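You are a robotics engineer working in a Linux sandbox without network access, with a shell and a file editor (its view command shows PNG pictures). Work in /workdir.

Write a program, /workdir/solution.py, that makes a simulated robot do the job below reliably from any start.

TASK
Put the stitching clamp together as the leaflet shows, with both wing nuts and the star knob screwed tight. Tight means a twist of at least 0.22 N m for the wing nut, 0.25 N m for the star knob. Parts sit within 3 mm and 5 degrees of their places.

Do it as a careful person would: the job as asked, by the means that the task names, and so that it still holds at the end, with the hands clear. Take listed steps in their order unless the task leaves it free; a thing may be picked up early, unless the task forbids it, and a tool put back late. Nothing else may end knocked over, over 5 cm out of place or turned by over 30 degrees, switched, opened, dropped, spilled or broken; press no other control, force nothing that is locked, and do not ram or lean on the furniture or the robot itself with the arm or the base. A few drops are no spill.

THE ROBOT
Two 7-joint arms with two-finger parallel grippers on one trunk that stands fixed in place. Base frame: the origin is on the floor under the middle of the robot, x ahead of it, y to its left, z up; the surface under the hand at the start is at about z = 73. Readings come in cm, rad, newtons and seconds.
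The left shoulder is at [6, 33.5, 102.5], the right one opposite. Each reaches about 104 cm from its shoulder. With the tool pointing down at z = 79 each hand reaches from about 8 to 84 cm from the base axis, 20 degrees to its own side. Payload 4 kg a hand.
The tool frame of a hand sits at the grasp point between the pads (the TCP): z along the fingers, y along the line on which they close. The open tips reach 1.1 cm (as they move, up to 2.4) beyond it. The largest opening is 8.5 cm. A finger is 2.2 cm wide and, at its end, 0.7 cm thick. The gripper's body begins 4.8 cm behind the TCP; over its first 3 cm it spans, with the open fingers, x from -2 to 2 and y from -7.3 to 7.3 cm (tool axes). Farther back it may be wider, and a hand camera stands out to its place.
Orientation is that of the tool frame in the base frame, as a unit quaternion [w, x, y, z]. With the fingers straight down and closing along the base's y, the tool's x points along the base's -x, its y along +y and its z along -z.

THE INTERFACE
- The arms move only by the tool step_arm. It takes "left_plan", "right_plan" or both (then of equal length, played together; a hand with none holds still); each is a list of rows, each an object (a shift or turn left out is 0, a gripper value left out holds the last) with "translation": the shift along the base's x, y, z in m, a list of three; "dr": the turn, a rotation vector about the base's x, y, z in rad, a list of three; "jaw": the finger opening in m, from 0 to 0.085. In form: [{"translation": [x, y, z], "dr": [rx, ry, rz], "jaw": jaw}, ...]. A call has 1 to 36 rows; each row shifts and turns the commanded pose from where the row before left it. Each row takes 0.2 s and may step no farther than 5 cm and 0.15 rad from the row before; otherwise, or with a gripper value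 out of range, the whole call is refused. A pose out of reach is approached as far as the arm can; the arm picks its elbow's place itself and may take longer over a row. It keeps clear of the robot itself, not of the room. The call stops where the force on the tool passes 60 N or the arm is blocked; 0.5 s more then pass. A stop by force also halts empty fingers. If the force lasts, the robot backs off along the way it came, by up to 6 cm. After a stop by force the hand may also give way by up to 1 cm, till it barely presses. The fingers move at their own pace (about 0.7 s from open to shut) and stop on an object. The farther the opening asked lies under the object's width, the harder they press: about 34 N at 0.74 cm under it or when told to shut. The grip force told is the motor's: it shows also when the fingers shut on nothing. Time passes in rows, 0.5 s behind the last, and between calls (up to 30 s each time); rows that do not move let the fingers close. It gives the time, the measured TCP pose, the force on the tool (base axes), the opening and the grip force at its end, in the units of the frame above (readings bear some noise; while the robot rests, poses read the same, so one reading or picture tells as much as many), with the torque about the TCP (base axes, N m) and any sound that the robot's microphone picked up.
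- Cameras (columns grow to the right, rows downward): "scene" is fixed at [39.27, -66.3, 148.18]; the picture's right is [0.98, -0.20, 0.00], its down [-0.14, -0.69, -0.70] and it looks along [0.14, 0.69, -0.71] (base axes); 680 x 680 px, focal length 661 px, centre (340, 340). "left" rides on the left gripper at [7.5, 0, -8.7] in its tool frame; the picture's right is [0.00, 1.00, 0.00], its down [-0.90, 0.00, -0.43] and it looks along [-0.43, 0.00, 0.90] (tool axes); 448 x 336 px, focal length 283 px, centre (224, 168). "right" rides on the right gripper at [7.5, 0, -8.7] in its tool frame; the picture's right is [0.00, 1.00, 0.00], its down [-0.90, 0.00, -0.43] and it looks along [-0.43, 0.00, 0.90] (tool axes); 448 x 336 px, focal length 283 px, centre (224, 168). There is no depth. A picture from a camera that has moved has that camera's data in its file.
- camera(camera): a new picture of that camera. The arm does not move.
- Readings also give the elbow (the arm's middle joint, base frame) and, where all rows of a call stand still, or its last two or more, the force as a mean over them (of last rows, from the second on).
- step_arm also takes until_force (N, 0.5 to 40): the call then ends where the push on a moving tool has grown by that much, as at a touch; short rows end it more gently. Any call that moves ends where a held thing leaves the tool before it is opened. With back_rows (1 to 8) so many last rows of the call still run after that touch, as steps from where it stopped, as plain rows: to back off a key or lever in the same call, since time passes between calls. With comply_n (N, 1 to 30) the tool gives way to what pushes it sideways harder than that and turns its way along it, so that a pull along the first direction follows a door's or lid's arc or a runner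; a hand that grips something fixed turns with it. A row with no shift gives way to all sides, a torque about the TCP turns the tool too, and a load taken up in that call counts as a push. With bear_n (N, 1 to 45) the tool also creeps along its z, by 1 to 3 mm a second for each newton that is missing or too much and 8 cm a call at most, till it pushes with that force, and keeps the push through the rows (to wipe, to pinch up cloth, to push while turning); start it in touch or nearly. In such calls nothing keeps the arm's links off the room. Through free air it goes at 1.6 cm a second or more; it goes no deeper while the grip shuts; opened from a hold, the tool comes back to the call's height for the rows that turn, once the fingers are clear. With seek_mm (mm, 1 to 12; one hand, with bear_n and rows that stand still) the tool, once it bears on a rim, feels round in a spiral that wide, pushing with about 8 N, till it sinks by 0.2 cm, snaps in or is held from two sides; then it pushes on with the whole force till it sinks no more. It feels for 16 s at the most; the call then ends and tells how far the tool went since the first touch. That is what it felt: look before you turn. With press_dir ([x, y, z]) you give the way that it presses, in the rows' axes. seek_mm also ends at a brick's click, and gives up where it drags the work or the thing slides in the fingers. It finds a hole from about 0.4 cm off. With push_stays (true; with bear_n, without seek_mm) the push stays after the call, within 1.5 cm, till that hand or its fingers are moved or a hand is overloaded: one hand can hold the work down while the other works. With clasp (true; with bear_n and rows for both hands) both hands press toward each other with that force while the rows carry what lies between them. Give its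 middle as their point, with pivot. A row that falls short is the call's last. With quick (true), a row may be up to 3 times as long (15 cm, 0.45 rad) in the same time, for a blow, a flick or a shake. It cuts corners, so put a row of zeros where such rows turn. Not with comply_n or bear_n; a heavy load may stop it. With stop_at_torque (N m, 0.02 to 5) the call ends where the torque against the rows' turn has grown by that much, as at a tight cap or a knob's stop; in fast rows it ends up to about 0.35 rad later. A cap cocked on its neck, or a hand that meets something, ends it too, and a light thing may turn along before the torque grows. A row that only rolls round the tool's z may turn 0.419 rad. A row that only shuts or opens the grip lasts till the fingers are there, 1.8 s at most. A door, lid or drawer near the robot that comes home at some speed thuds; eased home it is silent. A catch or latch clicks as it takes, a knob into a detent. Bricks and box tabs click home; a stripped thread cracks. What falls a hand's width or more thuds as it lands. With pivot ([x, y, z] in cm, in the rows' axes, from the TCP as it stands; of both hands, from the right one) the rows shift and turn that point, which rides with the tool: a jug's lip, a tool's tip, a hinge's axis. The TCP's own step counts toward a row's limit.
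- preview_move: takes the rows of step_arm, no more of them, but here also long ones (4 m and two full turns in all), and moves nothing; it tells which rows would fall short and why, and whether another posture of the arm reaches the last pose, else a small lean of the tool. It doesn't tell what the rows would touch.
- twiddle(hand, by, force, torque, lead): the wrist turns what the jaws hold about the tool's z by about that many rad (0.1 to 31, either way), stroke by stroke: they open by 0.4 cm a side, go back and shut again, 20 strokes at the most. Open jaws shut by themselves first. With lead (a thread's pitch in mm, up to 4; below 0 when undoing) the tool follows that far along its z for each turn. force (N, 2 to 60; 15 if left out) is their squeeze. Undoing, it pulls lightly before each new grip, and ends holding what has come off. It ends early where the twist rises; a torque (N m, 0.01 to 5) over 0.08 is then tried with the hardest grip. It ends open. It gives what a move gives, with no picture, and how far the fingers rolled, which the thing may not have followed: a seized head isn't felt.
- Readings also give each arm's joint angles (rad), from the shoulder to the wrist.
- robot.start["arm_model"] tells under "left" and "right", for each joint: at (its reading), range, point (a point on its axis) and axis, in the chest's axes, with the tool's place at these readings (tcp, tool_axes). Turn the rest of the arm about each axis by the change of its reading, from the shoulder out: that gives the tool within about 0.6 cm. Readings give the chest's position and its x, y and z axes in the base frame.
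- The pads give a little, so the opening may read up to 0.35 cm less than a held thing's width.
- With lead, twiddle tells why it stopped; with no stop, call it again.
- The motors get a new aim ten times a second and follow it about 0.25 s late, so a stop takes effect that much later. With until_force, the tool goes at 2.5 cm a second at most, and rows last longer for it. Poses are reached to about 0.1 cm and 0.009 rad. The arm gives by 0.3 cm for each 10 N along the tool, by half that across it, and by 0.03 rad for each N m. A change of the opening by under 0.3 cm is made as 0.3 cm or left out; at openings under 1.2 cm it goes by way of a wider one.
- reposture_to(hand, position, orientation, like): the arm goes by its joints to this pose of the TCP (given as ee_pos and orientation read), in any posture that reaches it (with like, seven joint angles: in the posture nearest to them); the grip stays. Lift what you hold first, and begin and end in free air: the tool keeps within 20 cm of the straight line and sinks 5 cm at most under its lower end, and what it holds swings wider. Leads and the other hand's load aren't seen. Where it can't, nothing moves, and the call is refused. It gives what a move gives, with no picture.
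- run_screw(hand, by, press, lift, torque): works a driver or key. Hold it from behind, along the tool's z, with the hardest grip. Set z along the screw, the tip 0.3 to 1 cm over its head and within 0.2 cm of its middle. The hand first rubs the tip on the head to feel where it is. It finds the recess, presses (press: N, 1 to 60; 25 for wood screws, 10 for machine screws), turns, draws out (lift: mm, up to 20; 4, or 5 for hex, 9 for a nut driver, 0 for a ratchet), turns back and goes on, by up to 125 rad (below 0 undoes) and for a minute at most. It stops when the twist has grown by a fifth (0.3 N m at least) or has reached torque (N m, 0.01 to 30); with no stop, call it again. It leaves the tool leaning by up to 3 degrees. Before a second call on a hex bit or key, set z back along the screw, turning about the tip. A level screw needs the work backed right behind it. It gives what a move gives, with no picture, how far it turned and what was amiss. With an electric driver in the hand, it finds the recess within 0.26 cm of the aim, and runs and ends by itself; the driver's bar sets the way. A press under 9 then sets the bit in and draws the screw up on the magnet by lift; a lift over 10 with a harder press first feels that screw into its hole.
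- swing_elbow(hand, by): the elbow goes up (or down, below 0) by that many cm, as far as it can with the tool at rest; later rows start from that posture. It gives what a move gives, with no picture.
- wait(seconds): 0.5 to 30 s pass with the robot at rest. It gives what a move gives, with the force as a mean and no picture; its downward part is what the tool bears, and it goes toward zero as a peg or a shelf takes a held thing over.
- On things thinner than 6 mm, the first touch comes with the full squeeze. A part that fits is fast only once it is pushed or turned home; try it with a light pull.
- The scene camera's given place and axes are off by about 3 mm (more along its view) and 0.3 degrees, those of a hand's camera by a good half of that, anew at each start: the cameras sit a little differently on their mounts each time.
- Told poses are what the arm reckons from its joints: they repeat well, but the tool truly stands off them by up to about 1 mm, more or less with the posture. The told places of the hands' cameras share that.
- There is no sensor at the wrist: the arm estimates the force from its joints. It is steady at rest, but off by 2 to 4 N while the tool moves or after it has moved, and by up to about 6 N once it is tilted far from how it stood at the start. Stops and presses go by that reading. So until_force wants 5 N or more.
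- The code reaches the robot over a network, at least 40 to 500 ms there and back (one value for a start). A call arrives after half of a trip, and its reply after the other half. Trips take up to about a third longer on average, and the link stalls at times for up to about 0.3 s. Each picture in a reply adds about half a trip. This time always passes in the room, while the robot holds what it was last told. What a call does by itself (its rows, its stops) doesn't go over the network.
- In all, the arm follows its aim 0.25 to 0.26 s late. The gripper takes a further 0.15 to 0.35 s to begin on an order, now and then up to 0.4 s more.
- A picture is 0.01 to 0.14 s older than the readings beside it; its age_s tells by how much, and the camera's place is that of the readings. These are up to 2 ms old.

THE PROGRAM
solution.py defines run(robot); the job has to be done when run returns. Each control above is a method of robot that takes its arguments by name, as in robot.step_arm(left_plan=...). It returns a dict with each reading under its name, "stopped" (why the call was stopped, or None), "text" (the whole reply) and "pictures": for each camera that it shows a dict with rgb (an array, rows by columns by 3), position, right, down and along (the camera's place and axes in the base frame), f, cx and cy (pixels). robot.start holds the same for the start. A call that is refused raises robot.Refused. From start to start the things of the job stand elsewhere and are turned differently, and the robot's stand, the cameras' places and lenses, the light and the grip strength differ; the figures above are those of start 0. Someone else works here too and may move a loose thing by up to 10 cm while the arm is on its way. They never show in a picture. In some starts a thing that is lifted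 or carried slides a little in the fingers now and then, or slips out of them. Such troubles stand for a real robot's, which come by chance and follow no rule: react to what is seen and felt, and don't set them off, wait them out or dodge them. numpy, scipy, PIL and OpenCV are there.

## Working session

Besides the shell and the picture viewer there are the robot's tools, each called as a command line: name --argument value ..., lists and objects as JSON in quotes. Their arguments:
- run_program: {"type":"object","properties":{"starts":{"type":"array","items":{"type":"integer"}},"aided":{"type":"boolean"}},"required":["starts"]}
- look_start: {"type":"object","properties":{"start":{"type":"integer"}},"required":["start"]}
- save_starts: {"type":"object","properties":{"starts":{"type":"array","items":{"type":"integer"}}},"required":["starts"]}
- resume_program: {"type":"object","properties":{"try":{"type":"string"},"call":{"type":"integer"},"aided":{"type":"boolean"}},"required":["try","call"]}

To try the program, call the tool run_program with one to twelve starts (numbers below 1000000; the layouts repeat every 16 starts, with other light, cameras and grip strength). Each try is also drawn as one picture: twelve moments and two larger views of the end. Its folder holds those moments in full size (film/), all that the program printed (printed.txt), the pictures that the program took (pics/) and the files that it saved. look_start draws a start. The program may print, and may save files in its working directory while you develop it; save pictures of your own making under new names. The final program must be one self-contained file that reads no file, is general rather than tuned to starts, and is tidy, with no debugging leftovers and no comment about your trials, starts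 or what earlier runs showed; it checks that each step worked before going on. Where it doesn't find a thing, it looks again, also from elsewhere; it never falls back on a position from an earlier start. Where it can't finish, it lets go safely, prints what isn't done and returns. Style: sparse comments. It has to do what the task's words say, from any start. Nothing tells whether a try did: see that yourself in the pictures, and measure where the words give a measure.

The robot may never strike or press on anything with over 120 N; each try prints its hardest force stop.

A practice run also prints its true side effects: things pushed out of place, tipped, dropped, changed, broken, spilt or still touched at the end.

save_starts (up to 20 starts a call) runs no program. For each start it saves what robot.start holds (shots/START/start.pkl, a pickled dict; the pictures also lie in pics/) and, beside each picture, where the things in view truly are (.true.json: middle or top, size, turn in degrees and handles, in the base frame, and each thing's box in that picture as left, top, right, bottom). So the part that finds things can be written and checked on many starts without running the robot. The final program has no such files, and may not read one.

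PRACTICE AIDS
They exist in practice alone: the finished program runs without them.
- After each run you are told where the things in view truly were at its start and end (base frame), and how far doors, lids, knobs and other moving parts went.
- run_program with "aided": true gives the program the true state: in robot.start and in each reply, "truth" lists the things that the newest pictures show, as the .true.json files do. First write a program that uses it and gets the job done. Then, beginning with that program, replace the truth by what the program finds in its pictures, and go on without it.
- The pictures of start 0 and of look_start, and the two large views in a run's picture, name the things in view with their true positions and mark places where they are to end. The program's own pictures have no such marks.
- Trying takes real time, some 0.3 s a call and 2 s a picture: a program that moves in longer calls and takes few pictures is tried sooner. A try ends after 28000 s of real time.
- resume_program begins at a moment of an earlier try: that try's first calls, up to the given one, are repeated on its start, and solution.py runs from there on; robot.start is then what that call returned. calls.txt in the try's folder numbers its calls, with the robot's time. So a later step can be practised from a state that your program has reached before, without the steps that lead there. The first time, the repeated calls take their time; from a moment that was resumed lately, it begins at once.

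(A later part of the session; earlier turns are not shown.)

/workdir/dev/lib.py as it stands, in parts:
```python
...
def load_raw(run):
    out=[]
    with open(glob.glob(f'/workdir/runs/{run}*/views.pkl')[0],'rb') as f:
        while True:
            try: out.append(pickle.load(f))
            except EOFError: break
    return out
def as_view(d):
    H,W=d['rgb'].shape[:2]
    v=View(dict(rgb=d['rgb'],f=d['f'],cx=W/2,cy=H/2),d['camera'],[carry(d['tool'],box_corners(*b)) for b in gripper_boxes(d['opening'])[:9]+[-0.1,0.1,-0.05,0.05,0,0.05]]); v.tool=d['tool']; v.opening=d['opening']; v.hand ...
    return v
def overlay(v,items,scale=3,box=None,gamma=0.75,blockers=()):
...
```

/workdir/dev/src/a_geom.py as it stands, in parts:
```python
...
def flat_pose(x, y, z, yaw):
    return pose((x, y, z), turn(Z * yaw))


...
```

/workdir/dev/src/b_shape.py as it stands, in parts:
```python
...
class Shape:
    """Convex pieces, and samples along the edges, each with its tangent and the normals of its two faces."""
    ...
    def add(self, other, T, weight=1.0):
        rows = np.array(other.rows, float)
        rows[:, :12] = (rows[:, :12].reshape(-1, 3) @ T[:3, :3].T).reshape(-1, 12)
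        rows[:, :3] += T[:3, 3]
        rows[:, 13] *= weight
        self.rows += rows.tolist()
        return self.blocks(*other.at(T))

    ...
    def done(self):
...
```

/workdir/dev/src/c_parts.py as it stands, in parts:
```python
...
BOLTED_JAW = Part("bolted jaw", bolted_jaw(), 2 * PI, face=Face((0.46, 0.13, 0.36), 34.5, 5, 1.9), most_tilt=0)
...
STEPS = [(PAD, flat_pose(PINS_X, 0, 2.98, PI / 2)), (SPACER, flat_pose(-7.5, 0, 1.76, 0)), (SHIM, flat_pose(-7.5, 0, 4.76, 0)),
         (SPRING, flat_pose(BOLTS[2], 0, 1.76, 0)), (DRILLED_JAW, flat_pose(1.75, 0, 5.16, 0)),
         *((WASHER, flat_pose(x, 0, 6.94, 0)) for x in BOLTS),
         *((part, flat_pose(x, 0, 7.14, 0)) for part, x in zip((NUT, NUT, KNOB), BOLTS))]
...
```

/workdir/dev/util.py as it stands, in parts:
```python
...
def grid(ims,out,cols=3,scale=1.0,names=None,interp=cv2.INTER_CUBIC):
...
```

```bash
cd /workdir/dev/src; cat i_job.py
```

```text
# ---------------------------------------------------------------- the job

TIGHT, TWIST_GUARD = 0.42, 0.45


class Job(Workplace):
    def first_in_reach(self, ways, part, end_of):
        for _, hand, start, grasp, end in ways[:8]:
            self.use(hand)
            tools = (start @ grasp.T, end_of(end) @ settled(grasp))
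            if hand.reaches(*(T for tool in tools for T in (shifted(tool, Z * 7), tool, shifted(tool, Z * 7)))):
                log("  way", part.name, round(_, 1), hand.name, "pitch", grasp.pitch, grasp.grip, grasp.opening, P(end_of(end)))  #DEV
                return hand, start, grasp, end
        return None

    def fetch(self, thing, seat):
        """Takes a part so that it can go on its seat, if need be after putting it down elsewhere."""
        part = thing.part
        for _ in range(5):
            views = self.inspect(thing)
            planner = Planner(self.hands, part, Relief(self.bodies(thing)), self.base @ seat)
            way = self.first_in_reach(planner.direct_ways(thing.T), part, lambda yaw: planner.seat @ flat_pose(0, 0, 0, yaw))
            if way:
                hand, thing.T, grasp, yaw = way
                self.pick(hand, thing, grasp, views)
                return hand, seat @ flat_pose(0, 0, 0, yaw)
            self.relay(thing, planner, views)
        raise Trouble(f"the {part.name} can't be taken")

    def relay(self, thing, planner, views):
        way = self.first_in_reach(planner.relay_ways(thing), thing.part, lambda T: T)
        if not way:
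            raise Trouble(f"the {thing.part.name} can't be taken")
        hand, thing.T, grasp, place = way
        self.pick(hand, thing, grasp, views)
        self.put_down(hand, place)
        thing.T = flat_pose(*place[:3, 3], yaw_of(place)) if tilt_of(place) < 0.52 else place
        thing.relays += 1
        self.things.append(thing)

    def make_room(self):
        """Moves small parts away that would be much harder to take beside the finished stack."""
        stack = [body for part, seat in STEPS if part.face for body in part.shape.at(self.base @ seat)]
        for thing in [t for t in self.things if not t.part.face]:
            seat = self.base @ next(seat for part, seat in STEPS if part is thing.part)
            now, later = (Planner(self.hands, thing.part, Relief(self.bodies(thing) + more), seat) for more in ([], stack))
            if (np.abs(carry(inverse(self.base), thing.middle())[:2]) < (22, 10)).all() and later.ease(thing) > now.ease(thing) + 2:
                self.relay(thing, now, self.inspect(thing))

    def pick(self, hand, thing, grasp, views):
        part, grip = thing.part, grasp.grip
        back = pose(-Z * (2.5 + finger_reach(grip.width) - carry(inverse(grasp.T), part.shape.hull * [abs(grasp.pitch) < 0.1 or not part.face, 1, 1])[:, 2].min()))
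        self.travel(hand, thing.T @ grasp.T @ back, grasp.opening)
        last, blockers = hand.look(), self.blockers(thing.middle(), thing)
        spread = np.multiply(freedom(part, thing.T), (1, 1, 1, 1, 1, part.period > 0 or tilt_of(thing.T) > 0.1))
        thing.T, _ = fit(part.shape, thing.T, [v for v in views if v.hand is hand] + [last], spread, blockers=blockers)
        share, length = agreement(part.shape, thing.T, [last], blockers)
        log("  last look", P(thing.T), round(share, 2), round(length))  #DEV
        if share < 0.3 and length > 12:
            raise Trouble(f"the {part.name} has been moved")
        goal = thing.T @ grasp.T
        hand.go(goal @ back @ pose(2 * Z))
        if not hand.move(goal, pace=1, until_force=10) and norm(hand.tool[:3, 3] - goal[:3, 3]) > 0.35:
            raise Trouble(f"the fingers met something beside the {part.name}")
        if grasp.grounded:
            hand.grip(grip.width + 0.65)
            hand.shift(-0.6 * Z, pace=0.07, until_force=5)
        hand.grip(0)
        if abs(hand.opening - grip.width) > 0.25:
            raise Trouble(f"the fingers didn't close on the {part.name}")
        held = inverse(hand.tool) @ thing.T @ flat_pose(0, 0, 0, grip.skew)
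        hand.load = Load(part, shifted(held, -Y * held[1, 3]), hand.opening)
        self.things.remove(thing)
        hand.go(shifted(hand.aim, Z), pace=0.5)

    def let_go(self, hand, rise=6.0):
        hand.load = None
        hand.grip(hand.opening + 1.2)
        hand.shift(Z * rise)

    def put_down(self, hand, place):
        part, held, _ = hand.load
        goal = place @ inverse(held)
        self.travel(hand, shifted(goal, Z * 1.5))
        hand.move(shifted(goal, Z * -0.5), pace=0.25, until_force=5)
        if hand.tool[2, 3] > goal[2, 3] + 1:
            raise Trouble(f"the {part.name} can't be put down there")
        hand.shift(Z * 0.1)
        self.let_go(hand)

    def in_hand(self, hand, view):
        """Where the part sits between the fingers, which it may have slid in."""
        part, held, _ = hand.load
        how = {"axes": view.tool[:3, :3], "reaches": (3, 2, 1.5)}
        T, share = fit(part.shape, view.tool @ held, [view], (0.05, 0.02, 0.01, 0.005, 0.005, 0.03), **how)
        log_truth(hand, view.tool @ held, T, share)  #DEV
        if not part.face:
            return inverse(view.tool) @ T
        pads = Z * (finger_reach(hand.opening) - 1)
        guesses = [view.tool @ shifted(turned(held, pads, Y * pitch), (x, 0, z))
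                   for x, z, pitch in itertools.product((-0.6, -0.3, 0, 0.3, 0.6), (0, 0.3, 0.6), (-0.12, 0, 0.12))]
        slid, better = best_fit(part.shape, guesses, [view], (0.2, 0.02, 0.15, 0.005, 0.04, 0.03), **how)
        log("  held", P(inverse(held) @ inverse(view.tool) @ T), round(share, 2), "slid", P(inverse(held) @ inverse(view.tool) @ slid), round(better, 2))  #DEV
        return inverse(view.tool) @ (slid if better > share + 0.1 else T)

    def sight(self, hand, seat):
        """Looks past the held part at the clamp from two sides; gives the tool's pose with the part on its seat."""
        part, held, _ = hand.load
        goal, relief, views, seen = self.base @ seat @ inverse(held), Relief(self.bodies()), [], []
        hover = shifted(goal, Z * (max(entry_height(part, seat), 2) + 1.5 - part.shape.hull[:, 2].min()))
        aside, ahead = (7, 1) if part.face and part is not PAD else (4, -2.5)
        nearer = math.copysign(1, (hand.aim - hover)[:3, 3] @ hover[:3, 1])
        for sign in (nearer, -nearer):
            options = [shifted(hover, (hover[:3, 1] * sign * aside * share + hover[:3, 0] * ahead) * [1, 1, 0]) for share in (1, 0.6, 0.2)]
            for T in [*options, hover]:
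                if T is hover or hand.strain(T) + relief.tightness(T, gripper_cloud(round(hand.opening))) < 3:
                    self.travel(hand, T)
                    views.append(hand.look())
                    seen.append(self.in_hand(hand, views[-1]))
                    break
        gone = (seen[0] - seen[1])[:3, 3]
        held = shifted(seen[1], gone / 2) if norm(gone) < 0.1 else seen[1]
        hand.load = hand.load._replace(held=held)
        for view in views:
            view.fingers = view.fingers + [half_spaces(body) for body in part.shape.at(view.tool @ held)]
        self.refit_base(views)
        return self.base @ seat @ inverse(held)

    def feel_in(self, hand, entry, enough):
        """Lowers the part onto the pins or bolts, rubbing it round in widening circles till it sinks."""
        hand.shift(Z * (entry - 0.55 - hand.tool[2, 3]), pace=0.12, until_force=5)
        touch, at = hand.tool[2, 3], np.zeros(3)
        log("  touch depth", round(entry - touch, 2))  #DEV
        if entry - touch > enough:
            return True
        for radius in (0.12, 0.18, 0.24, 0.3):
            ring = at_height(circle(radius, 10), -0.2)
            hand.play([(step, STILL[1]) for step in np.diff([at, *ring], axis=0)])
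            at = ring[-1]
            log("  circle", radius, "sank", round(touch - hand.tool[2, 3], 2))  #DEV
            if touch - hand.tool[2, 3] > 0.11:
                hand.shift((hand.tool - hand.aim)[:3, 3] * [1, 1, 0])
                return True
        return False

    def put_on(self, hand, seat):
        part = hand.load.part
        entry = entry_height(part, seat)
        for _ in range(3):
            goal = self.sight(hand, seat)
            hover = shifted(goal, Z * (entry + 1.3 - part.shape.hull[:, 2].min()))
            self.travel(hand, hover)
            hand.home_in(shifted(goal, Z * (entry + 0.3)), hand.load.held[:3, 3])
            entered = self.feel_in(hand, goal[2, 3] + entry, 0.18)
            if entered and part.threaded:
                self.start_thread(hand)
            elif entered:
                hand.move(pose([*hand.aim[:2, 3], goal[2, 3] - 0.3], hand.aim[:3, :3]), pace=0.4, until_force=10)
            left = hand.tool[2, 3] - goal[2, 3]
            log("  left to go", round(left, 2))  #DEV
            if left < np.clip(entry - 0.5, 0.24, 0.8) or entered and part.threaded:
                return self.let_go(hand, entry + 4.5)
            hand.go(raised_to(hand.aim, hover[2, 3]), pace=1.5)
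        raise Trouble(f"the {part.name} doesn't go on")

    def start_thread(self, hand):
        hand.shift(Z * -0.15)
        axis = (hand.aim @ hand.load.held)[:3, 3]
        poses = [shifted(turned(hand.aim, axis, -Z * a), -Z * a * THREAD_PITCH / (2 * PI)) for a in np.linspace(0, Planner.SCREW_START, 29)]
        hand.play(steps_between(poses), stop_at_torque=TWIST_GUARD)

    def look_at_seat(self, part, seat, hands=None):
        """The part's pose on its pins or bolt, in the bolted jaw's frame; None if it isn't there."""
        entry = entry_height(part, seat)
        views = self.look_round(carry(self.base @ seat, Z * part.shape.hull[:, 2].max()), (), 9, 2, hands)
        base = self.refit_base(views, *([self.clamp_with((part, seat))] if part.face else []))
        heights = np.append(np.arange(0, entry, 0.4 if part.threaded else 1), entry)
        yaws = np.arange(0, part.period, 0.26) if part.threaded else (0,)
        guesses = [base @ seat @ flat_pose(0, 0, z, yaw) for z in heights for yaw in yaws]
        T, share = best_fit(part.shape, guesses, views, (0.1, 0.1, 0.2, 0.01, 0.01, 0.2 if part.threaded else 0.03),
                            reaches=(4, 2.5, 1.5), blockers=[half_spaces(body) for body in self.clamp.shape.at(base)])
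        T = inverse(base) @ T
        log("  on seat", part.name, P(inverse(seat) @ T), round(share, 2))  #DEV
        return T if share > 0.5 and T[2, 3] > seat[2, 3] - 0.25 else None

    def hold_clamp(self, seat):
        """One hand grips an end of the clamp; gives the other hand, which is to turn the nut or knob."""
        relief, ways = Relief(self.bodies()), []
        for (holder, turner), (end, x, z), lean in itertools.product((self.hands, self.hands[::-1]), ((1, 13.5, 6.6), (-1, -12, 7)), (0.7, 0.5)):
            hold = self.base @ pose((x, 0, z), oriented(Y * end * lean, PI * (end < 0)))
            sweep = [turner.upright_at(carry(self.base @ seat, 3 * Z), roll) for roll in (-1.6, -0.8, 0, 0.8, 1.6)]
            cost = max(turner.strain(T) + relief.tightness(shifted(T, Z), gripper_cloud(5)) for T in sweep)
            crossed = (hold[1, 3] - sweep[0][1, 3]) * holder.side < 0
            if abs(x - seat[0, 3]) > 15:
                ways.append((cost + holder.strain(hold) + relief.tightness(hold, gripper_cloud(7)) - lean + 10 * crossed, holder, turner, hold))
        for cost, holder, turner, hold in sorted(ways, key=lambda way: way[0]):
            log("  hold", holder.name, round(cost, 1))  #DEV
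            if cost < NEVER:
                self.use(holder)
                if holder.reaches(shifted(hold, 6 * Z), hold):
                    self.travel(holder, shifted(hold, 6 * Z), 7.0)
                    holder.move(hold, pace=1, until_force=10)
                    holder.grip(0)
                    if abs(holder.opening - 5) > 0.3:
                        raise Trouble("the clamp isn't gripped")
                    self.holder = holder
                    return turner
        raise Trouble("the clamp can't be held")

    def screw_home(self, hand, part, T, seat):
        """Turns the nut or knob by half turns, and gently once it bears. True if it ends tight."""
        grip, wide = part.grips[0], 2 * part.shape.hull[:, 0].max() + 0.85
        above = grip.tips + 0.25 + finger_reach(grip.width)
        point, lowest = carry(self.base, [seat[0, 3], 0, T[2, 3] + above]), self.base[2, 3] + seat[2, 3] + above
        end = hand.posture(pose(point, DOWN)).middle - PI / 2
        start = pose(point, oriented(np.zeros(3), end + PI - (end + PI - yaw_of(self.base @ T)) % part.period))

        def roll(angle, sink=0.0):
            count = math.ceil(abs(angle) / 0.41)
            return [(-Z * sink / count, hand.aim[:3, 2] * angle / count)] * count

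        self.travel(hand, shifted(start, 3 * Z), wide)
        hand.home_in(shifted(start, 2.5 * Z))
        if not hand.shift(-2.5 * Z, pace=1, until_force=10) and hand.tool[2, 3] > point[2] + 0.3:
            raise Trouble(f"the fingers met the {part.name}")
        hand.grip(0)
        to_go, press, twists = (T[2, 3] - seat[2, 3]) / THREAD_PITCH * 2 * PI + 6 * PI, 0.12, None
        to_go = min(to_go, DEV.get("turn", NEVER))  #DEV
        while to_go > 0:
            if hand.posture(hand.aim).yaw < end + 0.06:
                hand.play([(*STILL, wide)] + roll(-PI) + [(*STILL, 0)])
            if not grip.width - 0.4 < hand.opening < wide - 0.3:
                raise Trouble(f"the {part.name} isn't gripped")
            angle = min(hand.posture(hand.aim).yaw - end, PI if twists is None else 0.13)
            sink = np.clip(hand.aim[2, 3] - lowest, 0, angle * THREAD_PITCH / (2 * PI) + press)
            to_go, press = to_go - angle, 0
            if twists is None:
                through = hand.play(roll(angle, sink), stop_at_torque=TWIST_GUARD)
                if through and hand.torque - np.median([0, *hand.idle_torques]) < 0.25:
                    hand.idle_torques.append(hand.torque)
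                else:
                    twists = []
                continue
            hand.play(roll(angle) + [STILL])
            twists.append(hand.torque - np.median([0, *hand.idle_torques]))
            log("  twist", round(twists[-1], 2), round(np.mean(twists[-4:]), 2), hand.opening)  #DEV
            if len(twists) > 3 and np.mean(twists[-4:]) > TIGHT:
                return True
            if len(twists) > 5 and np.mean(twists[-6:]) < 0.05:
                twists = None
        return False

    def tighten(self, part, seat):
        """Gives the nut's or knob's pose once it is tight on its washer."""
        hand, tight = self.hold_clamp(seat), False
        for _ in range(4):
            T = self.look_at_seat(part, seat, [hand])
            if T is None:
                raise Trouble(f"the {part.name} isn't on its bolt")
            if tight and T[2, 3] < seat[2, 3] + 0.25:
                self.free_hands()
                return T
            tight = self.screw_home(hand, part, T, seat)
            self.let_go(hand)
            if "turn" in DEV:  #DEV
                self.free_hands()  #DEV
                return T  #DEV
        raise Trouble(f"the {part.name} doesn't come tight")

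    def free_hands(self):
        """Puts down what is held, lets go of the clamp and takes both hands away."""
        for hand in sorted(self.hands, key=lambda h: h is self.holder):
            if hand.load:
                self.unload(hand)
            elif not hand.parked and hand.opening < WIDEST - 0.5:
                self.let_go(hand)
            if hand is self.holder:
                self.holder = None
            self.park(hand)

    def unload(self, hand):
        part, held, width = hand.load
        planner = Planner(self.hands, part, Relief(self.bodies()), self.base)
        grasp = Grasp(inverse(held), part.grips[0]._replace(width=round(width, 1), spare=1), 0, round(width + 1.5), 0)
        pitch = math.atan2(held[0, 2], -held[2, 2])
        ways = sorted(planner.set_downs(hand, grasp, float(np.clip(pitch, -0.75, 0.75))), key=lambda way: way[0])
        for _, place in ways[:30:10]:
            try:
                return self.put_down(hand, place)
            except Trouble:
                if not hand.load:
                    return None
        hand.shift(-15 * Z, pace=0.5, until_force=5)
        return self.let_go(hand)

    def carry_out(self, part, seat, attempt):
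        T = None
        if attempt or part in self.missing():
            lost_at = next((hand.tool[:3, 3] for hand in self.hands if attempt and not hand.parked), None)
            self.free_hands()
            places = self.survey((0, 0, 7, -7, 4, 0)[attempt])
            T = self.look_at_seat(part, seat) if attempt else None
            if T is None:
                self.search(*places, lost_at)
        if part is SPACER and attempt < 2 and T is None:
            self.make_room()
        if T is None or not (part.threaded or sits_on(seat, T, part)):
            if T is not None:
                self.things = [t for t in self.things if t.part is not part or not part.face] + [Thing(part, self.base @ T)]
            things = [thing for thing in self.things if thing.part is part]
            if not things:
                raise Trouble(f"the {part.name} isn't found")
            self.put_on(*self.fetch(things[attempt // 2 % len(things) if T is None else -1], seat))
            if not part.threaded and not sits_on(seat, self.look_at_seat(part, seat), part):
                raise Trouble(f"the {part.name} doesn't sit on its place")
        self.add_to_clamp(part, self.tighten(part, seat) if part.threaded else seat)


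def sits_on(seat, T, part):
    if T is None:
        return False
    off = inverse(seat) @ T
    return norm(off[:3, 3]) < 0.28 and tilt_of(off) < 0.08 and (not part.period or abs(yaw_of(off)) < 0.08)


def run(robot):
    job = Job(robot)
    for part, seat in STEPS[:DEV.get("steps", 11)]:  #DEV
    #FINAL for part, seat in STEPS:
        for attempt in range(6):
            try:
                log("STEP", part.name, attempt)  #DEV
                job.carry_out(part, seat, attempt)
                break
            except (Trouble, robot.Refused) as trouble:
                print(f"{part.name}: {trouble}")
                log("TROUBLE", trouble)  #DEV
        else:
            print("Not done:", ", ".join(part.name for part, _ in STEPS[len(job.fitted):]))
            break
    with contextlib.suppress(Trouble):
        job.free_hands()
    log("END", len(job.fitted), "real", round(time.time() - T0))  #DEV
```

```bash
cd /workdir; grep -h inhand runs/018*/log.txt | awk '{print}' | head -150
```

```text
  inhand jaw pad fit [ 0.02 -0.    0.  ] 0.61 true [ 0.04 -0.01 -0.07]
  inhand jaw pad fit [ 0.04 -0.    0.01] 0.67 true [ 0.01 -0.01 -0.06]
  inhand spacer fit [-0.05 -0.    0.01] 0.51 true [ 0.02 -0.05 -0.08]
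  inhand spacer fit [-0.04  0.02  0.01] 0.54 true [-0.01 -0.06 -0.06]
  inhand shim fit [0.07 0.01 0.  ] 0.39 true [ 0.09 -0.1   0.34]
  inhand shim fit [0.04 0.06 0.  ] 0.35 true [ 0.06 -0.    0.35]
  inhand spring fit [0.03 0.01 0.  ] 0.65 true [ 0.01  0.04 -0.09]
  inhand spring fit [0.02 0.01 0.  ] 0.62 true [-0.02  0.07 -0.05]
  inhand drilled jaw fit [0.05 0.   0.01] 0.76 true [-0.    0.07  0.08]
  inhand drilled jaw fit [0.05 0.01 0.01] 0.71 true [0.01 0.07 0.05]
  inhand washer fit [ 0.09 -0.    0.  ] 0.74 true [ 0.16 -0.04 -0.02]
  inhand washer fit [0.09 0.   0.  ] 0.77 true [ 0.19 -0.05 -0.05]
  inhand washer fit [ 0.01 -0.01 -0.  ] 0.75 true [ 0.01 -0.01 -0.1 ]
  inhand washer fit [-0.03  0.   -0.  ] 0.61 true [ 0.04 -0.04 -0.03]
  inhand jaw pad fit [ 0.07 -0.01  0.  ] 0.77 true [ 0.11 -0.04  0.03]
  inhand jaw pad fit [ 0.09 -0.01  0.01] 0.78 true [0.1  0.02 0.07]
  inhand spacer fit [ 0.   -0.01  0.02] 0.66 true [-0.01  0.04 -0.06]
  inhand spacer fit [-0.01 -0.01  0.02] 0.62 true [0.08 0.   0.  ]
  inhand shim fit [0.01 0.   0.02] 0.84 true [-0.04 -0.04 -0.06]
  inhand shim fit [0.   0.   0.02] 0.82 true [-0.15  0.   -0.03]
  inhand spring fit [ 0.03 -0.01  0.  ] 0.64 true [-0.12 -0.04 -0.13]
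  inhand spring fit [ 0.02 -0.01  0.  ] 0.62 true [-0.12 -0.07 -0.18]
  inhand drilled jaw fit [0.04 0.   0.01] 0.84 true [ 0.13 -0.01 -0.07]
  inhand drilled jaw fit [ 0.04 -0.    0.01] 0.8 true [ 0.14 -0.02 -0.01]
  inhand washer fit [0.02 0.   0.  ] 0.78 true [ 0.05 -0.02 -0.02]
  inhand washer fit [ 0.01 -0.    0.  ] 0.71 true [ 0.09 -0.01  0.06]
  inhand washer fit [ 0.03 -0.01  0.  ] 0.6 true [ 0.06 -0.06  0.06]
  inhand washer fit [ 0.01 -0.01  0.  ] 0.5 true [ 0.09 -0.04 -0.01]
  inhand washer fit [0.01 0.   0.  ] 0.51 true [0.03 0.08 0.04]
  inhand washer fit [ 0. -0.  0.] 0.51 true [-0.05  0.06  0.06]
  inhand wing nut fit [ 0.01  0.01 -0.  ] 0.7 true [-0.18 -0.01 -0.  ]
  inhand wing nut fit [ 0.01  0.01 -0.  ] 0.68 true [-0.15  0.    0.  ]
  inhand wing nut fit [0.1 0.  0. ] 0.76 true [-0.01  0.    0.03]
  inhand wing nut fit [ 0.09 -0.    0.  ] 0.7 true [-0.03  0.02 -0.02]
  inhand star knob fit [ 0.03 -0.    0.01] 0.55 true [ 0.05  0.05 -0.01]
  inhand star knob fit [0.02 0.   0.  ] 0.55 true [ 0.06  0.03 -0.04]
  inhand jaw pad fit [-0.03  0.01  0.  ] 0.73 true [ 0.08 -0.03 -0.04]
  inhand jaw pad fit [-0.02  0.02  0.01] 0.68 true [ 0.01 -0.   -0.05]
  inhand spacer fit [-0.09 -0.01 -0.  ] 0.24 true [-0.28  0.02  0.52]
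  inhand spacer fit [-0.13 -0.   -0.  ] 0.24 true [-0.32 -0.01  0.41]
  inhand shim fit [0.06 0.03 0.01] 0.61 true [0.04 0.01 0.2 ]
  inhand shim fit [0.07 0.03 0.01] 0.59 true [0.05 0.01 0.2 ]
  inhand spring fit [-0.02 -0.01  0.  ] 0.68 true [ 0.04 -0.01 -0.06]
  inhand spring fit [-0.03 -0.01 -0.  ] 0.67 true [ 0.06  0.02 -0.01]
  inhand drilled jaw fit [-0.01  0.    0.  ] 0.79 true [0.09 0.03 0.04]
  inhand drilled jaw fit [-0.01  0.    0.01] 0.78 true [0.06 0.05 0.08]
  inhand washer fit [-0. -0. -0.] 0.72 true [-0.03 -0.   -0.02]
  inhand washer fit [-0.01  0.   -0.  ] 0.77 true [-0.02  0.03 -0.06]
  inhand washer fit [ 0.05 -0.02  0.  ] 0.68 true [ 0.01 -0.    0.02]
  inhand washer fit [ 0.02 -0.01  0.  ] 0.69 true [-0.02 -0.02  0.  ]
  inhand washer fit [-0.  0.  0.] 0.68 true [0.01 0.02 0.04]
  inhand washer fit [-0.03  0.01  0.  ] 0.67 true [-0.03 -0.01  0.06]
  inhand wing nut fit [0.01 0.01 0.  ] 0.8 true [-0.   -0.   -0.03]
  inhand wing nut fit [ 0.01 -0.    0.  ] 0.74 true [ 0.01 -0.04  0.04]
  inhand wing nut fit [-0.06 -0.   -0.  ] 0.75 true [-0.1  -0.02 -0.01]
  inhand wing nut fit [-0.02  0.01  0.  ] 0.77 true [-0.02  0.03 -0.02]
  inhand star knob fit [-0.02  0.01  0.01] 0.68 true [-0.04 -0.04  0.02]
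  inhand star knob fit [-0.01  0.01  0.  ] 0.68 true [-0.06 -0.01 -0.03]
  inhand jaw pad fit [-0.03 -0.    0.  ] 0.76 true [ 0.02  0.   -0.02]
  inhand jaw pad fit [-0.03 -0.    0.  ] 0.82 true [ 0.    0.06 -0.01]
  inhand spacer fit [-0.02  0.01  0.02] 0.63 true [0.03 0.03 0.01]
  inhand spacer fit [-0.01  0.    0.02] 0.66 true [0.01 0.05 0.04]
  inhand shim fit [0.   0.   0.01] 0.84 true [ 0.03  0.05 -0.02]
  inhand shim fit [-0.01  0.01  0.02] 0.85 true [-0.02 -0.03 -0.04]
  inhand spring fit [ 0.01 -0.01  0.  ] 0.66 true [ 0.22 -0.06  0.02]
  inhand spring fit [-0.01 -0.01 -0.  ] 0.68 true [ 0.16 -0.02  0.03]
  inhand drilled jaw fit [ 0.05 -0.   -0.  ] 0.83 true [ 0.09  0.   -0.01]
  inhand drilled jaw fit [ 0.04 -0.   -0.  ] 0.81 true [ 0.03 -0.02  0.01]
  inhand washer fit [ 0.01  0.   -0.  ] 0.61 true [-0.08  0.01  0.03]
  inhand washer fit [-0.04  0.01 -0.  ] 0.58 true [-0.05 -0.01  0.  ]
  inhand washer fit [-0.01 -0.01  0.  ] 0.65 true [ 0.1  -0.04 -0.03]
  inhand washer fit [-0.02 -0.01  0.  ] 0.62 true [ 0.11 -0.05  0.09]
  inhand washer fit [-0.   -0.01  0.  ] 0.68 true [ 0.15  0.01 -0.02]
  inhand washer fit [-0.01  0.   -0.  ] 0.62 true [ 0.14 -0.02 -0.03]
  inhand wing nut fit [ 0.01 -0.    0.  ] 0.66 true [-0.02  0.03  0.01]
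  inhand wing nut fit [ 0.03 -0.    0.  ] 0.67 true [-0.03  0.01  0.03]
  inhand wing nut fit [0.01 0.01 0.  ] 0.62 true [-0.02  0.04 -0.01]
  inhand wing nut fit [0.01 0.02 0.  ] 0.65 true [0.03 0.04 0.04]
  inhand star knob fit [0.03 0.   0.01] 0.55 true [ 0.01 -0.03 -0.01]
  inhand star knob fit [ 0.06 -0.01  0.01] 0.6 true [ 0.01 -0.02 -0.06]
  inhand jaw pad fit [ 0.02 -0.    0.  ] 0.87 true [-0.01 -0.07 -0.04]
  inhand jaw pad fit [ 0.02 -0.    0.  ] 0.91 true [ 0.05 -0.09  0.04]
  inhand spacer fit [-0.04 -0.    0.01] 0.72 true [-0.05  0.03  0.09]
  inhand spacer fit [-0.04  0.    0.01] 0.74 true [-0.11  0.08  0.02]
  inhand shim fit [0.05 0.01 0.02] 0.78 true [-0.09  0.06  0.05]
  inhand shim fit [0.04 0.02 0.02] 0.8 true [-0.07  0.09  0.15]
  inhand spring fit [-0.01  0.01  0.  ] 0.74 true [-0.05 -0.09  0.11]
  inhand spring fit [0.   0.02 0.  ] 0.72 true [-0.12 -0.1   0.15]
  inhand drilled jaw fit [-0.01 -0.01 -0.  ] 0.8 true [ 0.12 -0.04  0.01]
  inhand drilled jaw fit [-0.01 -0.01 -0.  ] 0.8 true [0.16 0.03 0.02]
  inhand washer fit [-0.04 -0.01 -0.  ] 0.57 true [ 0.1  -0.01 -0.02]
  inhand washer fit [-0.05 -0.02 -0.  ] 0.64 true [ 0.03 -0.05 -0.08]
  inhand washer fit [-0.   -0.01  0.  ] 0.61 true [ 0.14 -0.03 -0.04]
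  inhand washer fit [-0.03 -0.02  0.  ] 0.62 true [ 0.1   0.02 -0.02]
  inhand washer fit [ 0.02 -0.01  0.  ] 0.61 true [-0.13  0.04  0.01]
  inhand washer fit [-0.    0.01 -0.  ] 0.64 true [-0.16  0.08  0.  ]
  inhand wing nut fit [0.02 0.   0.  ] 0.35 true [ 0.05  0.1  -0.01]
  inhand wing nut fit [0.03 0.02 0.  ] 0.4 true [ 0.05  0.03 -0.01]
  inhand wing nut fit [-0.03 -0.   -0.  ] 0.77 true [0.09 0.07 0.05]
  inhand wing nut fit [-0.02 -0.   -0.  ] 0.74 true [0.01 0.1  0.04]
  inhand star knob fit [0.05 0.01 0.01] 0.6 true [0.02 0.09 0.05]
  inhand star knob fit [0.06 0.   0.01] 0.6 true [0.01 0.09 0.04]
```

```bash
cd /workdir; dev/brief.sh 018_start12 018_start4 018_start1 | cut -c1-330; cat dev/lib.py
```

```text
== 018_start12
 jaw pad 0: EX [ 36.3 -28. 74.5] [(star knob, [36.77 -27.15 73.61 y-3.7 t46.8], 0.72, 7.2)] i0.74 way(1.2,l,p0.0,0) ll0.82 b0.81 d0.31 L0.04 b0.72 S[0.03 0.03 0.03 y0.6 t0.2] 0.74
112.1 spacer 0: i0.69 way(3.4,l,p0.5,0) ll0.55 b0.82 d0.55 L-0.16 b0.86 S[0.04 -0.02 0.02 y0.4 t0.4] 0.82
167.8 shim 0: i0.93 way(2.2,r,p0.25,0) ll0.94 b0.83 d0.54 L0.25 b0.86 S[-0.02 -0.03 0.00 y0.1 t0.3] 0.89
231.0 spring 0: i0.7 way(2.1,r,p0.0,0) ll0.73 b0.87 d0.58 L0.03 b0.89 S[0.00 -0.07 0.03 y0.2 t0.5] 0.73
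273.9 drilled jaw 0: i0.92 way(1.3,r,p0.0,0) ll0.85 b0.81 d0.56 L0.07 b0.81 S[0.03 -0.06 0.13 y0.2 t0.6] 0.93
319.2 washer 0: i0.91 way(1.4,r,p0.0,0) ll0.9 b0.74 d0.58 L0.41 b0.79 S[-0.01 0.06 0.06 y0.0 t0.2] 0.86
360.8 washer 0: i0.89 way(1.4,r,p0.0,0) ll0.91 b0.75 d0.48 L0.35 b0.78 S[-0.01 0.03 0.02 y-0.0 t0.3] 0.81
400.9 washer 0: i0.94 way(1.8,r,p0.0,0) ll0.87 b0.7 d0.56 L0.32 b0.84 S[-0.01 0.02 -0.02 y-0.0 t0.3] 0.82
440.2 wing nut 0: i0.86 way(2.5,r,p0.0,0) ll0.77 b0.74 d0.24 L0.7 b0.81 S[0.03 -0.01 0.64 y160.6 t0.1] 0.82
559.4 wing nut 0: i0.81 way(10.7,r,p-0.5,1.57) ll0.6 i0.87 way(2.5,r,p0.0,0) ll0.71 b0.72 d0.24 L0.72 b0.77 S[0.01 -0.00 0.66 y161.4 t0.1] 0.8
713.2 star knob 0: i0.74t46.8 way(4.3,l,p0.5,0) ll0.66 i0.64 id0.64t0.0 way(2.0,r,p0.0,0) ll0.76 b0.76 d0.24 L0.67 b0.49
     TROUBLE the bolted jaw isn't where it was
823.8 star knob 1: b0.62 S[-0.09 0.05 0.50 y40.9 t0.7] 0.86 b0.47
     TROUBLE the bolted jaw isn't where it was
911.2 star knob 2: b0.63 S[-0.08 0.06 0.51 y40.7 t0.7] 0.87 b0.46
     TROUBLE the bolted jaw isn't where it was
993.1 star knob 3: b0.62 S[-0.12 0.04 0.57 y40.8 t0.4] 0.85 b0.48
     TROUBLE the bolted jaw isn't where it was
1077.5 star knob 4: b0.59 S[-0.09 0.05 0.49 y40.8 t0.7] 0.87 b0.47
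     TROUBLE the bolted jaw isn't where it was
1166.7 star knob 5: b0.62 S[-0.05 0.04 0.52 y40.8 t0.6] 0.86 b0.49
     TROUBLE the bolted jaw isn't where it was
     END 10 real 3163
== 018_start4
 jaw pad 0: i0.84 way(1.1,l,p0.0,0) ll0.89 !stopped in row 15 (left hand): the held thing left the tool;
     TROUBLE the jaw pad slipped out of the fingers
69.7 jaw pad 1: b0.88 S[0.00 -0.05 -0.31 y-0.1 t0.2] 0.67 i0.81
     TROUBLE the jaw pad can't be taken
121.6 jaw pad 2: b0.85 S[0.01 -0.04 -0.32 y-0.1 t0.3] 0.67 i0.83
     TROUBLE the jaw pad can't be taken
174.8 jaw pad 3: b0.85 S[0.02 -0.04 -0.32 y-0.1 t0.4] 0.67 i0.84
     TROUBLE the jaw pad can't be taken
228.0 jaw pad 4: b0.82 S[0.00 -0.02 -0.26 y-0.2 t0.1] 0.68 i0.84
     TROUBLE the jaw pad can't be taken
282.6 jaw pad 5: b0.85 S[0.00 -0.02 -0.28 y-0.3 t0.2] 0.66 i0.81
     TROUBLE the jaw pad can't be taken
     END 0 real 545
== 018_start1
 jaw pad 0: EX [ 53. -33.3 74.5] [(star knob, [53.81 -32.53 73.54 y36.9 t47.2], 0.73, 7.5)] EX [47.4 1.6 74.5] [(spring, [47.11 1.81 74.50 y-0.4 t0.0], 0.35, 0.8), (wing nut, [47.24 1.83 74.49 y87.7 t0.0], 0.75, 6.5)] EX [35.3 -2.2 74.5] [(spring, [35.50 -2.34 74.50 y2.4 t0.0], 0.67, 6.6)] i0.82 way(1.1,l,p0.0,0) ll0.8 b0.85 d0.
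134.0 spacer 0: i0.61 id0.64t1.4 way(1.5,l,p0.0,0) ll0.49 b0.78 d0.56 L-0.18 b0.7 S[-0.05 -0.00 -0.05 y-0.0 t0.4] 0.72
184.2 shim 0: i0.86 way(1.3,l,p0.0,0) ll0.72 b0.7 d0.57 L0.13 b0.82 S[-0.06 0.02 -0.03 y0.1 t0.9] 0.82
232.3 spring 0: i0.52 id0.53t0.0 way(2.1,r,p0.0,0) ll0.63 b0.81 d0.64 L0.05 b0.78 S[-0.05 0.10 0.12 y0.0 t0.6] 0.63
288.1 drilled jaw 0: i0.89 way(1.2,l,p0.0,0) ll0.86 b0.69 d0.59 L0.03 b0.74 S[-0.04 0.03 0.07 y0.0 t0.8] 0.82
341.8 washer 0: i0.93 way(2.0,l,p0.0,0) ll0.75 !stopped in row 15 (left hand): the held thing left the tool;
     TROUBLE the washer slipped out of the fingers
366.4 washer 1: b0.76 S[-0.04 -0.06 0.03 y0.0 t0.0] 0.17 i0.93 way(2.1,r,p0.25,0) ll0.93 b0.69 d0.63 L0.36 b0.67 S[0.03 -0.02 0.02 y0.0 t0.1] 0.76
481.4 washer 0: i0.89 way(1.7,r,p0.0,0) ll0.86 b0.71 d0.5 L0.26 b0.78 S[-0.01 0.06 0.07 y-0.0 t0.2] 0.81
533.6 washer 0: i0.9
     TROUBLE the washer can't be taken
543.2 washer 1: b0.73 S[-0.10 -0.05 0.01 y0.0 t0.0] 0.15 i0.91
     TROUBLE the washer can't be taken
608.8 washer 2: b0.74 S[-0.05 -0.06 -0.03 y0.0 t0.0] 0.16 i0.87
     TROUBLE the washer can't be taken
671.7 washer 3: b0.73 S[-0.08 -0.05 -0.04 y0.0 t0.0] 0.18 i0.92
     TROUBLE the washer can't be taken
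736.0 washer 4: b0.74 S[-0.09 -0.07 -0.00 y0.0 t0.0] 0.16 i0.91
     TROUBLE the washer can't be taken
795.7 washer 5: b0.74 S[-0.08 -0.07 -0.02 y0.0 t0.0] 0.16 i0.93
     TROUBLE the washer can't be taken
     END 7 real 1156
"""offline helpers"""
import glob,pickle,sys,types
for _f in sorted(glob.glob('/workdir/dev/src/[a-z]_*.py')): exec(compile(open(_f).read(),_f,'exec'))
sys.path.insert(0,'/workdir/dev')
from util import grid
np.set_printoptions(precision=3,suppress=True,linewidth=200)
PARTS={p.name:p for p in (BOLTED_JAW,DRILLED_JAW,PAD,SPACER,SHIM,SPRING,WASHER,NUT,KNOB)}
SHAPES={k:p.shape for k,p in PARTS.items()}
def log(*a): print(*a)
def keep(*v): pass
def P(T):
    return f"[{T[0,3]:.2f} {T[1,3]:.2f} {T[2,3]:.2f} y{math.degrees(yaw_of(T)):.1f} t{math.degrees(tilt_of(T)):.1f}]"
def load_raw(run):
    out=[]
    with open(glob.glob(f'/workdir/runs/{run}*/views.pkl')[0],'rb') as f:
        while True:
            try: out.append(pickle.load(f))
            except EOFError: break
    return out
def as_view(d):
    H,W=d['rgb'].shape[:2]
    v=View(dict(rgb=d['rgb'],f=d['f'],cx=W/2,cy=H/2),d['camera'],[carry(d['tool'],box_corners(*b)) for b in gripper_boxes(d['opening'])[:9]+[-0.1,0.1,-0.05,0.05,0,0.05]]); v.tool=d['tool']; v.opening=d['opening']; v.hand=d['hand']
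    return v
def overlay(v,items,scale=3,box=None,gamma=0.75,blockers=()):
    im=cv2.resize((255*(v.rgb/255.)**gamma).astype('u1'),None,fx=scale,fy=scale,interpolation=cv2.INTER_CUBIC)
    allp=[]
    for k,(sh,T) in enumerate(items):
        sh=SHAPES[sh] if isinstance(sh,str) else sh
        uv=(v.outline(sh,T,blockers)[1]+.5)*scale-.5
        for u in uv:
            cv2.circle(im,(int(u[0]+.5),int(u[1]+.5)),0 if scale<3 else 1,[(255,0,0),(255,0,255),(0,255,255),(255,255,0)][k%4],-1)
        allp.append(uv)
    if box:
        c=allp[0].mean(0) if len(allp[0]) else np.array(im.shape[1::-1])/2
        x=int(np.clip(c[0]-box/2,0,im.shape[1]-box)); y=int(np.clip(c[1]-box/2,0,im.shape[0]-box)); im=im[y:y+box,x:x+box]
    return im
TRUE={'bolted clamp jaw':'bolted jaw','drilled clamp jaw':'drilled jaw','jaw pad':'jaw pad','spacer block':'spacer','leather shim':'shim','clamp spring':'spring','clamp washer':'washer','wing nut':'wing nut','star knob':'star knob','stitching clamp work board':'board','stitching clamp leaflet':'leaflet'}
def survey_set(n):
    folder=glob.glob(f'/workdir/runs/0[01][09]_start{n}')[0]
    meta=pickle.load(open(folder+'/meta.pkl','rb'))
    V=[as_view(d) for d in load_raw(folder.split('/')[-1]+'/../'+folder.split('/')[-1][:-0 or None])] if False else []
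    with open(folder+'/views.pkl','rb') as f:
        while True:
            try: V.append(as_view(pickle.load(f)))
            except EOFError: break
    things={}
    for t in meta['things']: things.setdefault(TRUE[t['name']],[]).append(t)
    return V,meta['tags'],things,meta
DEV = {}
```

```bash
cd /workdir; grep -n "STEP star knob 1" -B32 runs/018_start12/log.txt | cut -c1-220; tail -5 runs/018_start12/printed.txt
```

```text
564-  last look [46.99 13.10 74.50 y30.2 t0.0] 0.76 118
565-      778.8 r n2 [46.99 13.2  79.58] e[-0.01  0.1  -0.03] roll 1.46/1.77 q6 1.12/1.06 ez124 w6.0 0.1 F[ 0.8 -0.5 -0.1] Tz-0.03   
566-      780.4 r n3 [46.99 13.14 77.74] e[-0.01  0.04 -0.09] roll 1.45/1.77 q6 1.09/1.02 ez123 w6.0 0.0 F[ 1.  -0.6  1.7] Tz0.03 {'until_force': 10}  
567-      782.7 r n2 [46.99 13.16 77.78] e[-0.01  0.06 -0.05] roll 1.45/1.77 q6 1.09/1.03 ez123 w3.99 33.2 F[ 1.  -0.7  1.7] Tz0.03   
568-      784.0 r n3 [46.98 13.19 78.77] e[-0.02  0.09 -0.06] roll 1.46/1.77 q6 1.10/1.04 ez124 w3.99 33.4 F[ 1.3  0.5 -1.2] Tz-0.08   
569-      787.0 r n11 [62.1  -9.91 88.38] e[-0.01 -0.   -0.1 ] roll 1.62/1.76 q6 1.23/1.22 ez130 w3.99 33.7 F[ 0.4 -0.5 -0.1] Tz-0.04   
570-      view 103
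571-  inhand star knob fit [-0.02  0.01  0.01] 0.68 true [-0.04 -0.04  0.02]
572-      788.9 r n3 [68.79 -5.53 88.37] e[ 0.02 -0.05 -0.11] roll 1.66/1.74 q6 1.50/1.51 ez122 w3.99 34.4 F[ 0.3 -1.1  0. ] Tz-0.09   
573-      view 104
574-  inhand star knob fit [-0.01  0.01  0.  ] 0.68 true [-0.06 -0.01 -0.03]
575-  base [64.46 -10.37 74.56 y93.8 t0.1] 0.76
576-      790.9 r n3 [64.12 -5.59 87.26] e[ 0.01 -0.01 -0.03] roll 1.59/1.71 q6 1.30/1.30 ez127 w3.99 33.6 F[ 2.1  0.7 -0.8] Tz-0.15   
577-      792.0 r n2 [64.12 -5.58 86.17] e[ 0.01  0.   -0.12] roll 1.59/1.71 q6 1.27/1.27 ez126 w3.99 33.7 F[ 2.6  1.5 -0.5] Tz0.08   
578-      794.1 r n8 [64.13 -5.53 85.75] e[0.02 0.05 0.2 ] roll 1.59/1.71 q6 1.26/1.27 ez126 w3.99 33.9 F[3.2 1.1 1.5] Tz-0.08 {'until_force': 5} stopped in row 7 (right hand): the force on the tool changed by as much as
579-  touch depth 0.24
580-      795.2 r n2 [64.14 -5.53 85.75] e[0.01 0.   0.15] roll 1.59/1.71 q6 1.27/1.27 ez126 w3.99 34.0 F[3.1 1.  3.4] Tz-0.08   
581-      801.6 r n28 [64.19 -5.67 85.63] e[ 0.04 -0.04  0.11] roll -2.04/-2.28 q6 1.28/1.25 ez126 w3.99 33.8 F[ 0.8 -0.9  1.2] Tz-0.03 {'stop_at_torque': 0.45}  
582-  left to go 0.67
583-      803.3 r n2 [64.17 -5.65 85.58] e[ 0.02 -0.02  0.06] roll -2.04/-2.28 q6 1.28/1.25 ez126 w5.17 0.1 F[ 0.2 -1.5  0.8] Tz-0.14   
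584-      804.7 r n3 [64.17 -5.7  91.1 ] e[ 0.02 -0.07  0.05] roll -2.06/-2.28 q6 1.42/1.39 ez127 w5.17 0.1 F[ 0.5 -0.1  0.5] Tz-0.04   
585-  hold right 3.1
586-    preview right every row is in reach
587-      810.3 r n16 [ 65.28 -22.46  87.58] e[ 0.03 -0.12  0.05] roll 1.43/2.06 q6 1.18/1.31 ez117 w7.07 0.1 F[ 1.2 -0.5  4.1] Tz0.07   
588-      813.6 r n7 [ 65.23 -22.44  81.54] e[-0.02 -0.1   0.01] roll 1.46/2.14 q6 1.10/1.22 ez114 w7.07 0.0 F[ 0.5 -0.3  4.7] Tz0.01 {'until_force': 10}  
589-      815.9 r n2 [ 65.25 -22.44  81.57] e[-0.   -0.1   0.04] roll 1.46/2.14 q6 1.10/1.22 ez114 w5.02 33.4 F[ 0.3 -0.2  4.4] Tz0.08   
590-      820.6 l n16 [57.51 -1.2  93.1 ] e[-0.   -0.04  0.05] roll -1.39/-1.60 q6 1.40/1.37 ez129 w8.51 0.0 F[ 2.7 -0.5 -0.9] Tz0.09   
591-      view 105
592-      823.8 l n7 [57.55 -1.17 93.15] e[ 0.04 -0.01  0.1 ] roll 0.33/0.80 q6 1.59/1.36 ez124 w8.51 0.2 F[1.4 0.6 0.1] Tz0.1   
593-      view 106
594-  base [64.37 -10.32 74.59 y93.3 t0.0] 0.49
595-TROUBLE the bolted jaw isn't where it was
596:STEP star knob 1
star knob: the bolted jaw isn't where it was
star knob: the bolted jaw isn't where it was
star knob: the bolted jaw isn't where it was
star knob: the bolted jaw isn't where it was
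Not done: star knob
```

```bash
cd /workdir/dev; export OMP_NUM_THREADS=1 OPENBLAS_NUM_THREADS=1; cat > off23.py <<'E'
from lib import *
raw=load_raw('018_start12')
V=[as_view(raw[i]) for i in (105,106)]
base=flat_pose(64.37,-10.32,74.59,math.radians(93.3))
shape=Shape(0.4).add(BOLTED_JAW.shape,np.eye(4))
for part,T in STEPS[:10]: shape.add(part.shape,T,0.3)
shape.done()
grid([overlay(v,[(shape,base)],2) for v in V],'/workdir/v/a.png',2)
E
python3 off23.py
```

```text
(no output)
```

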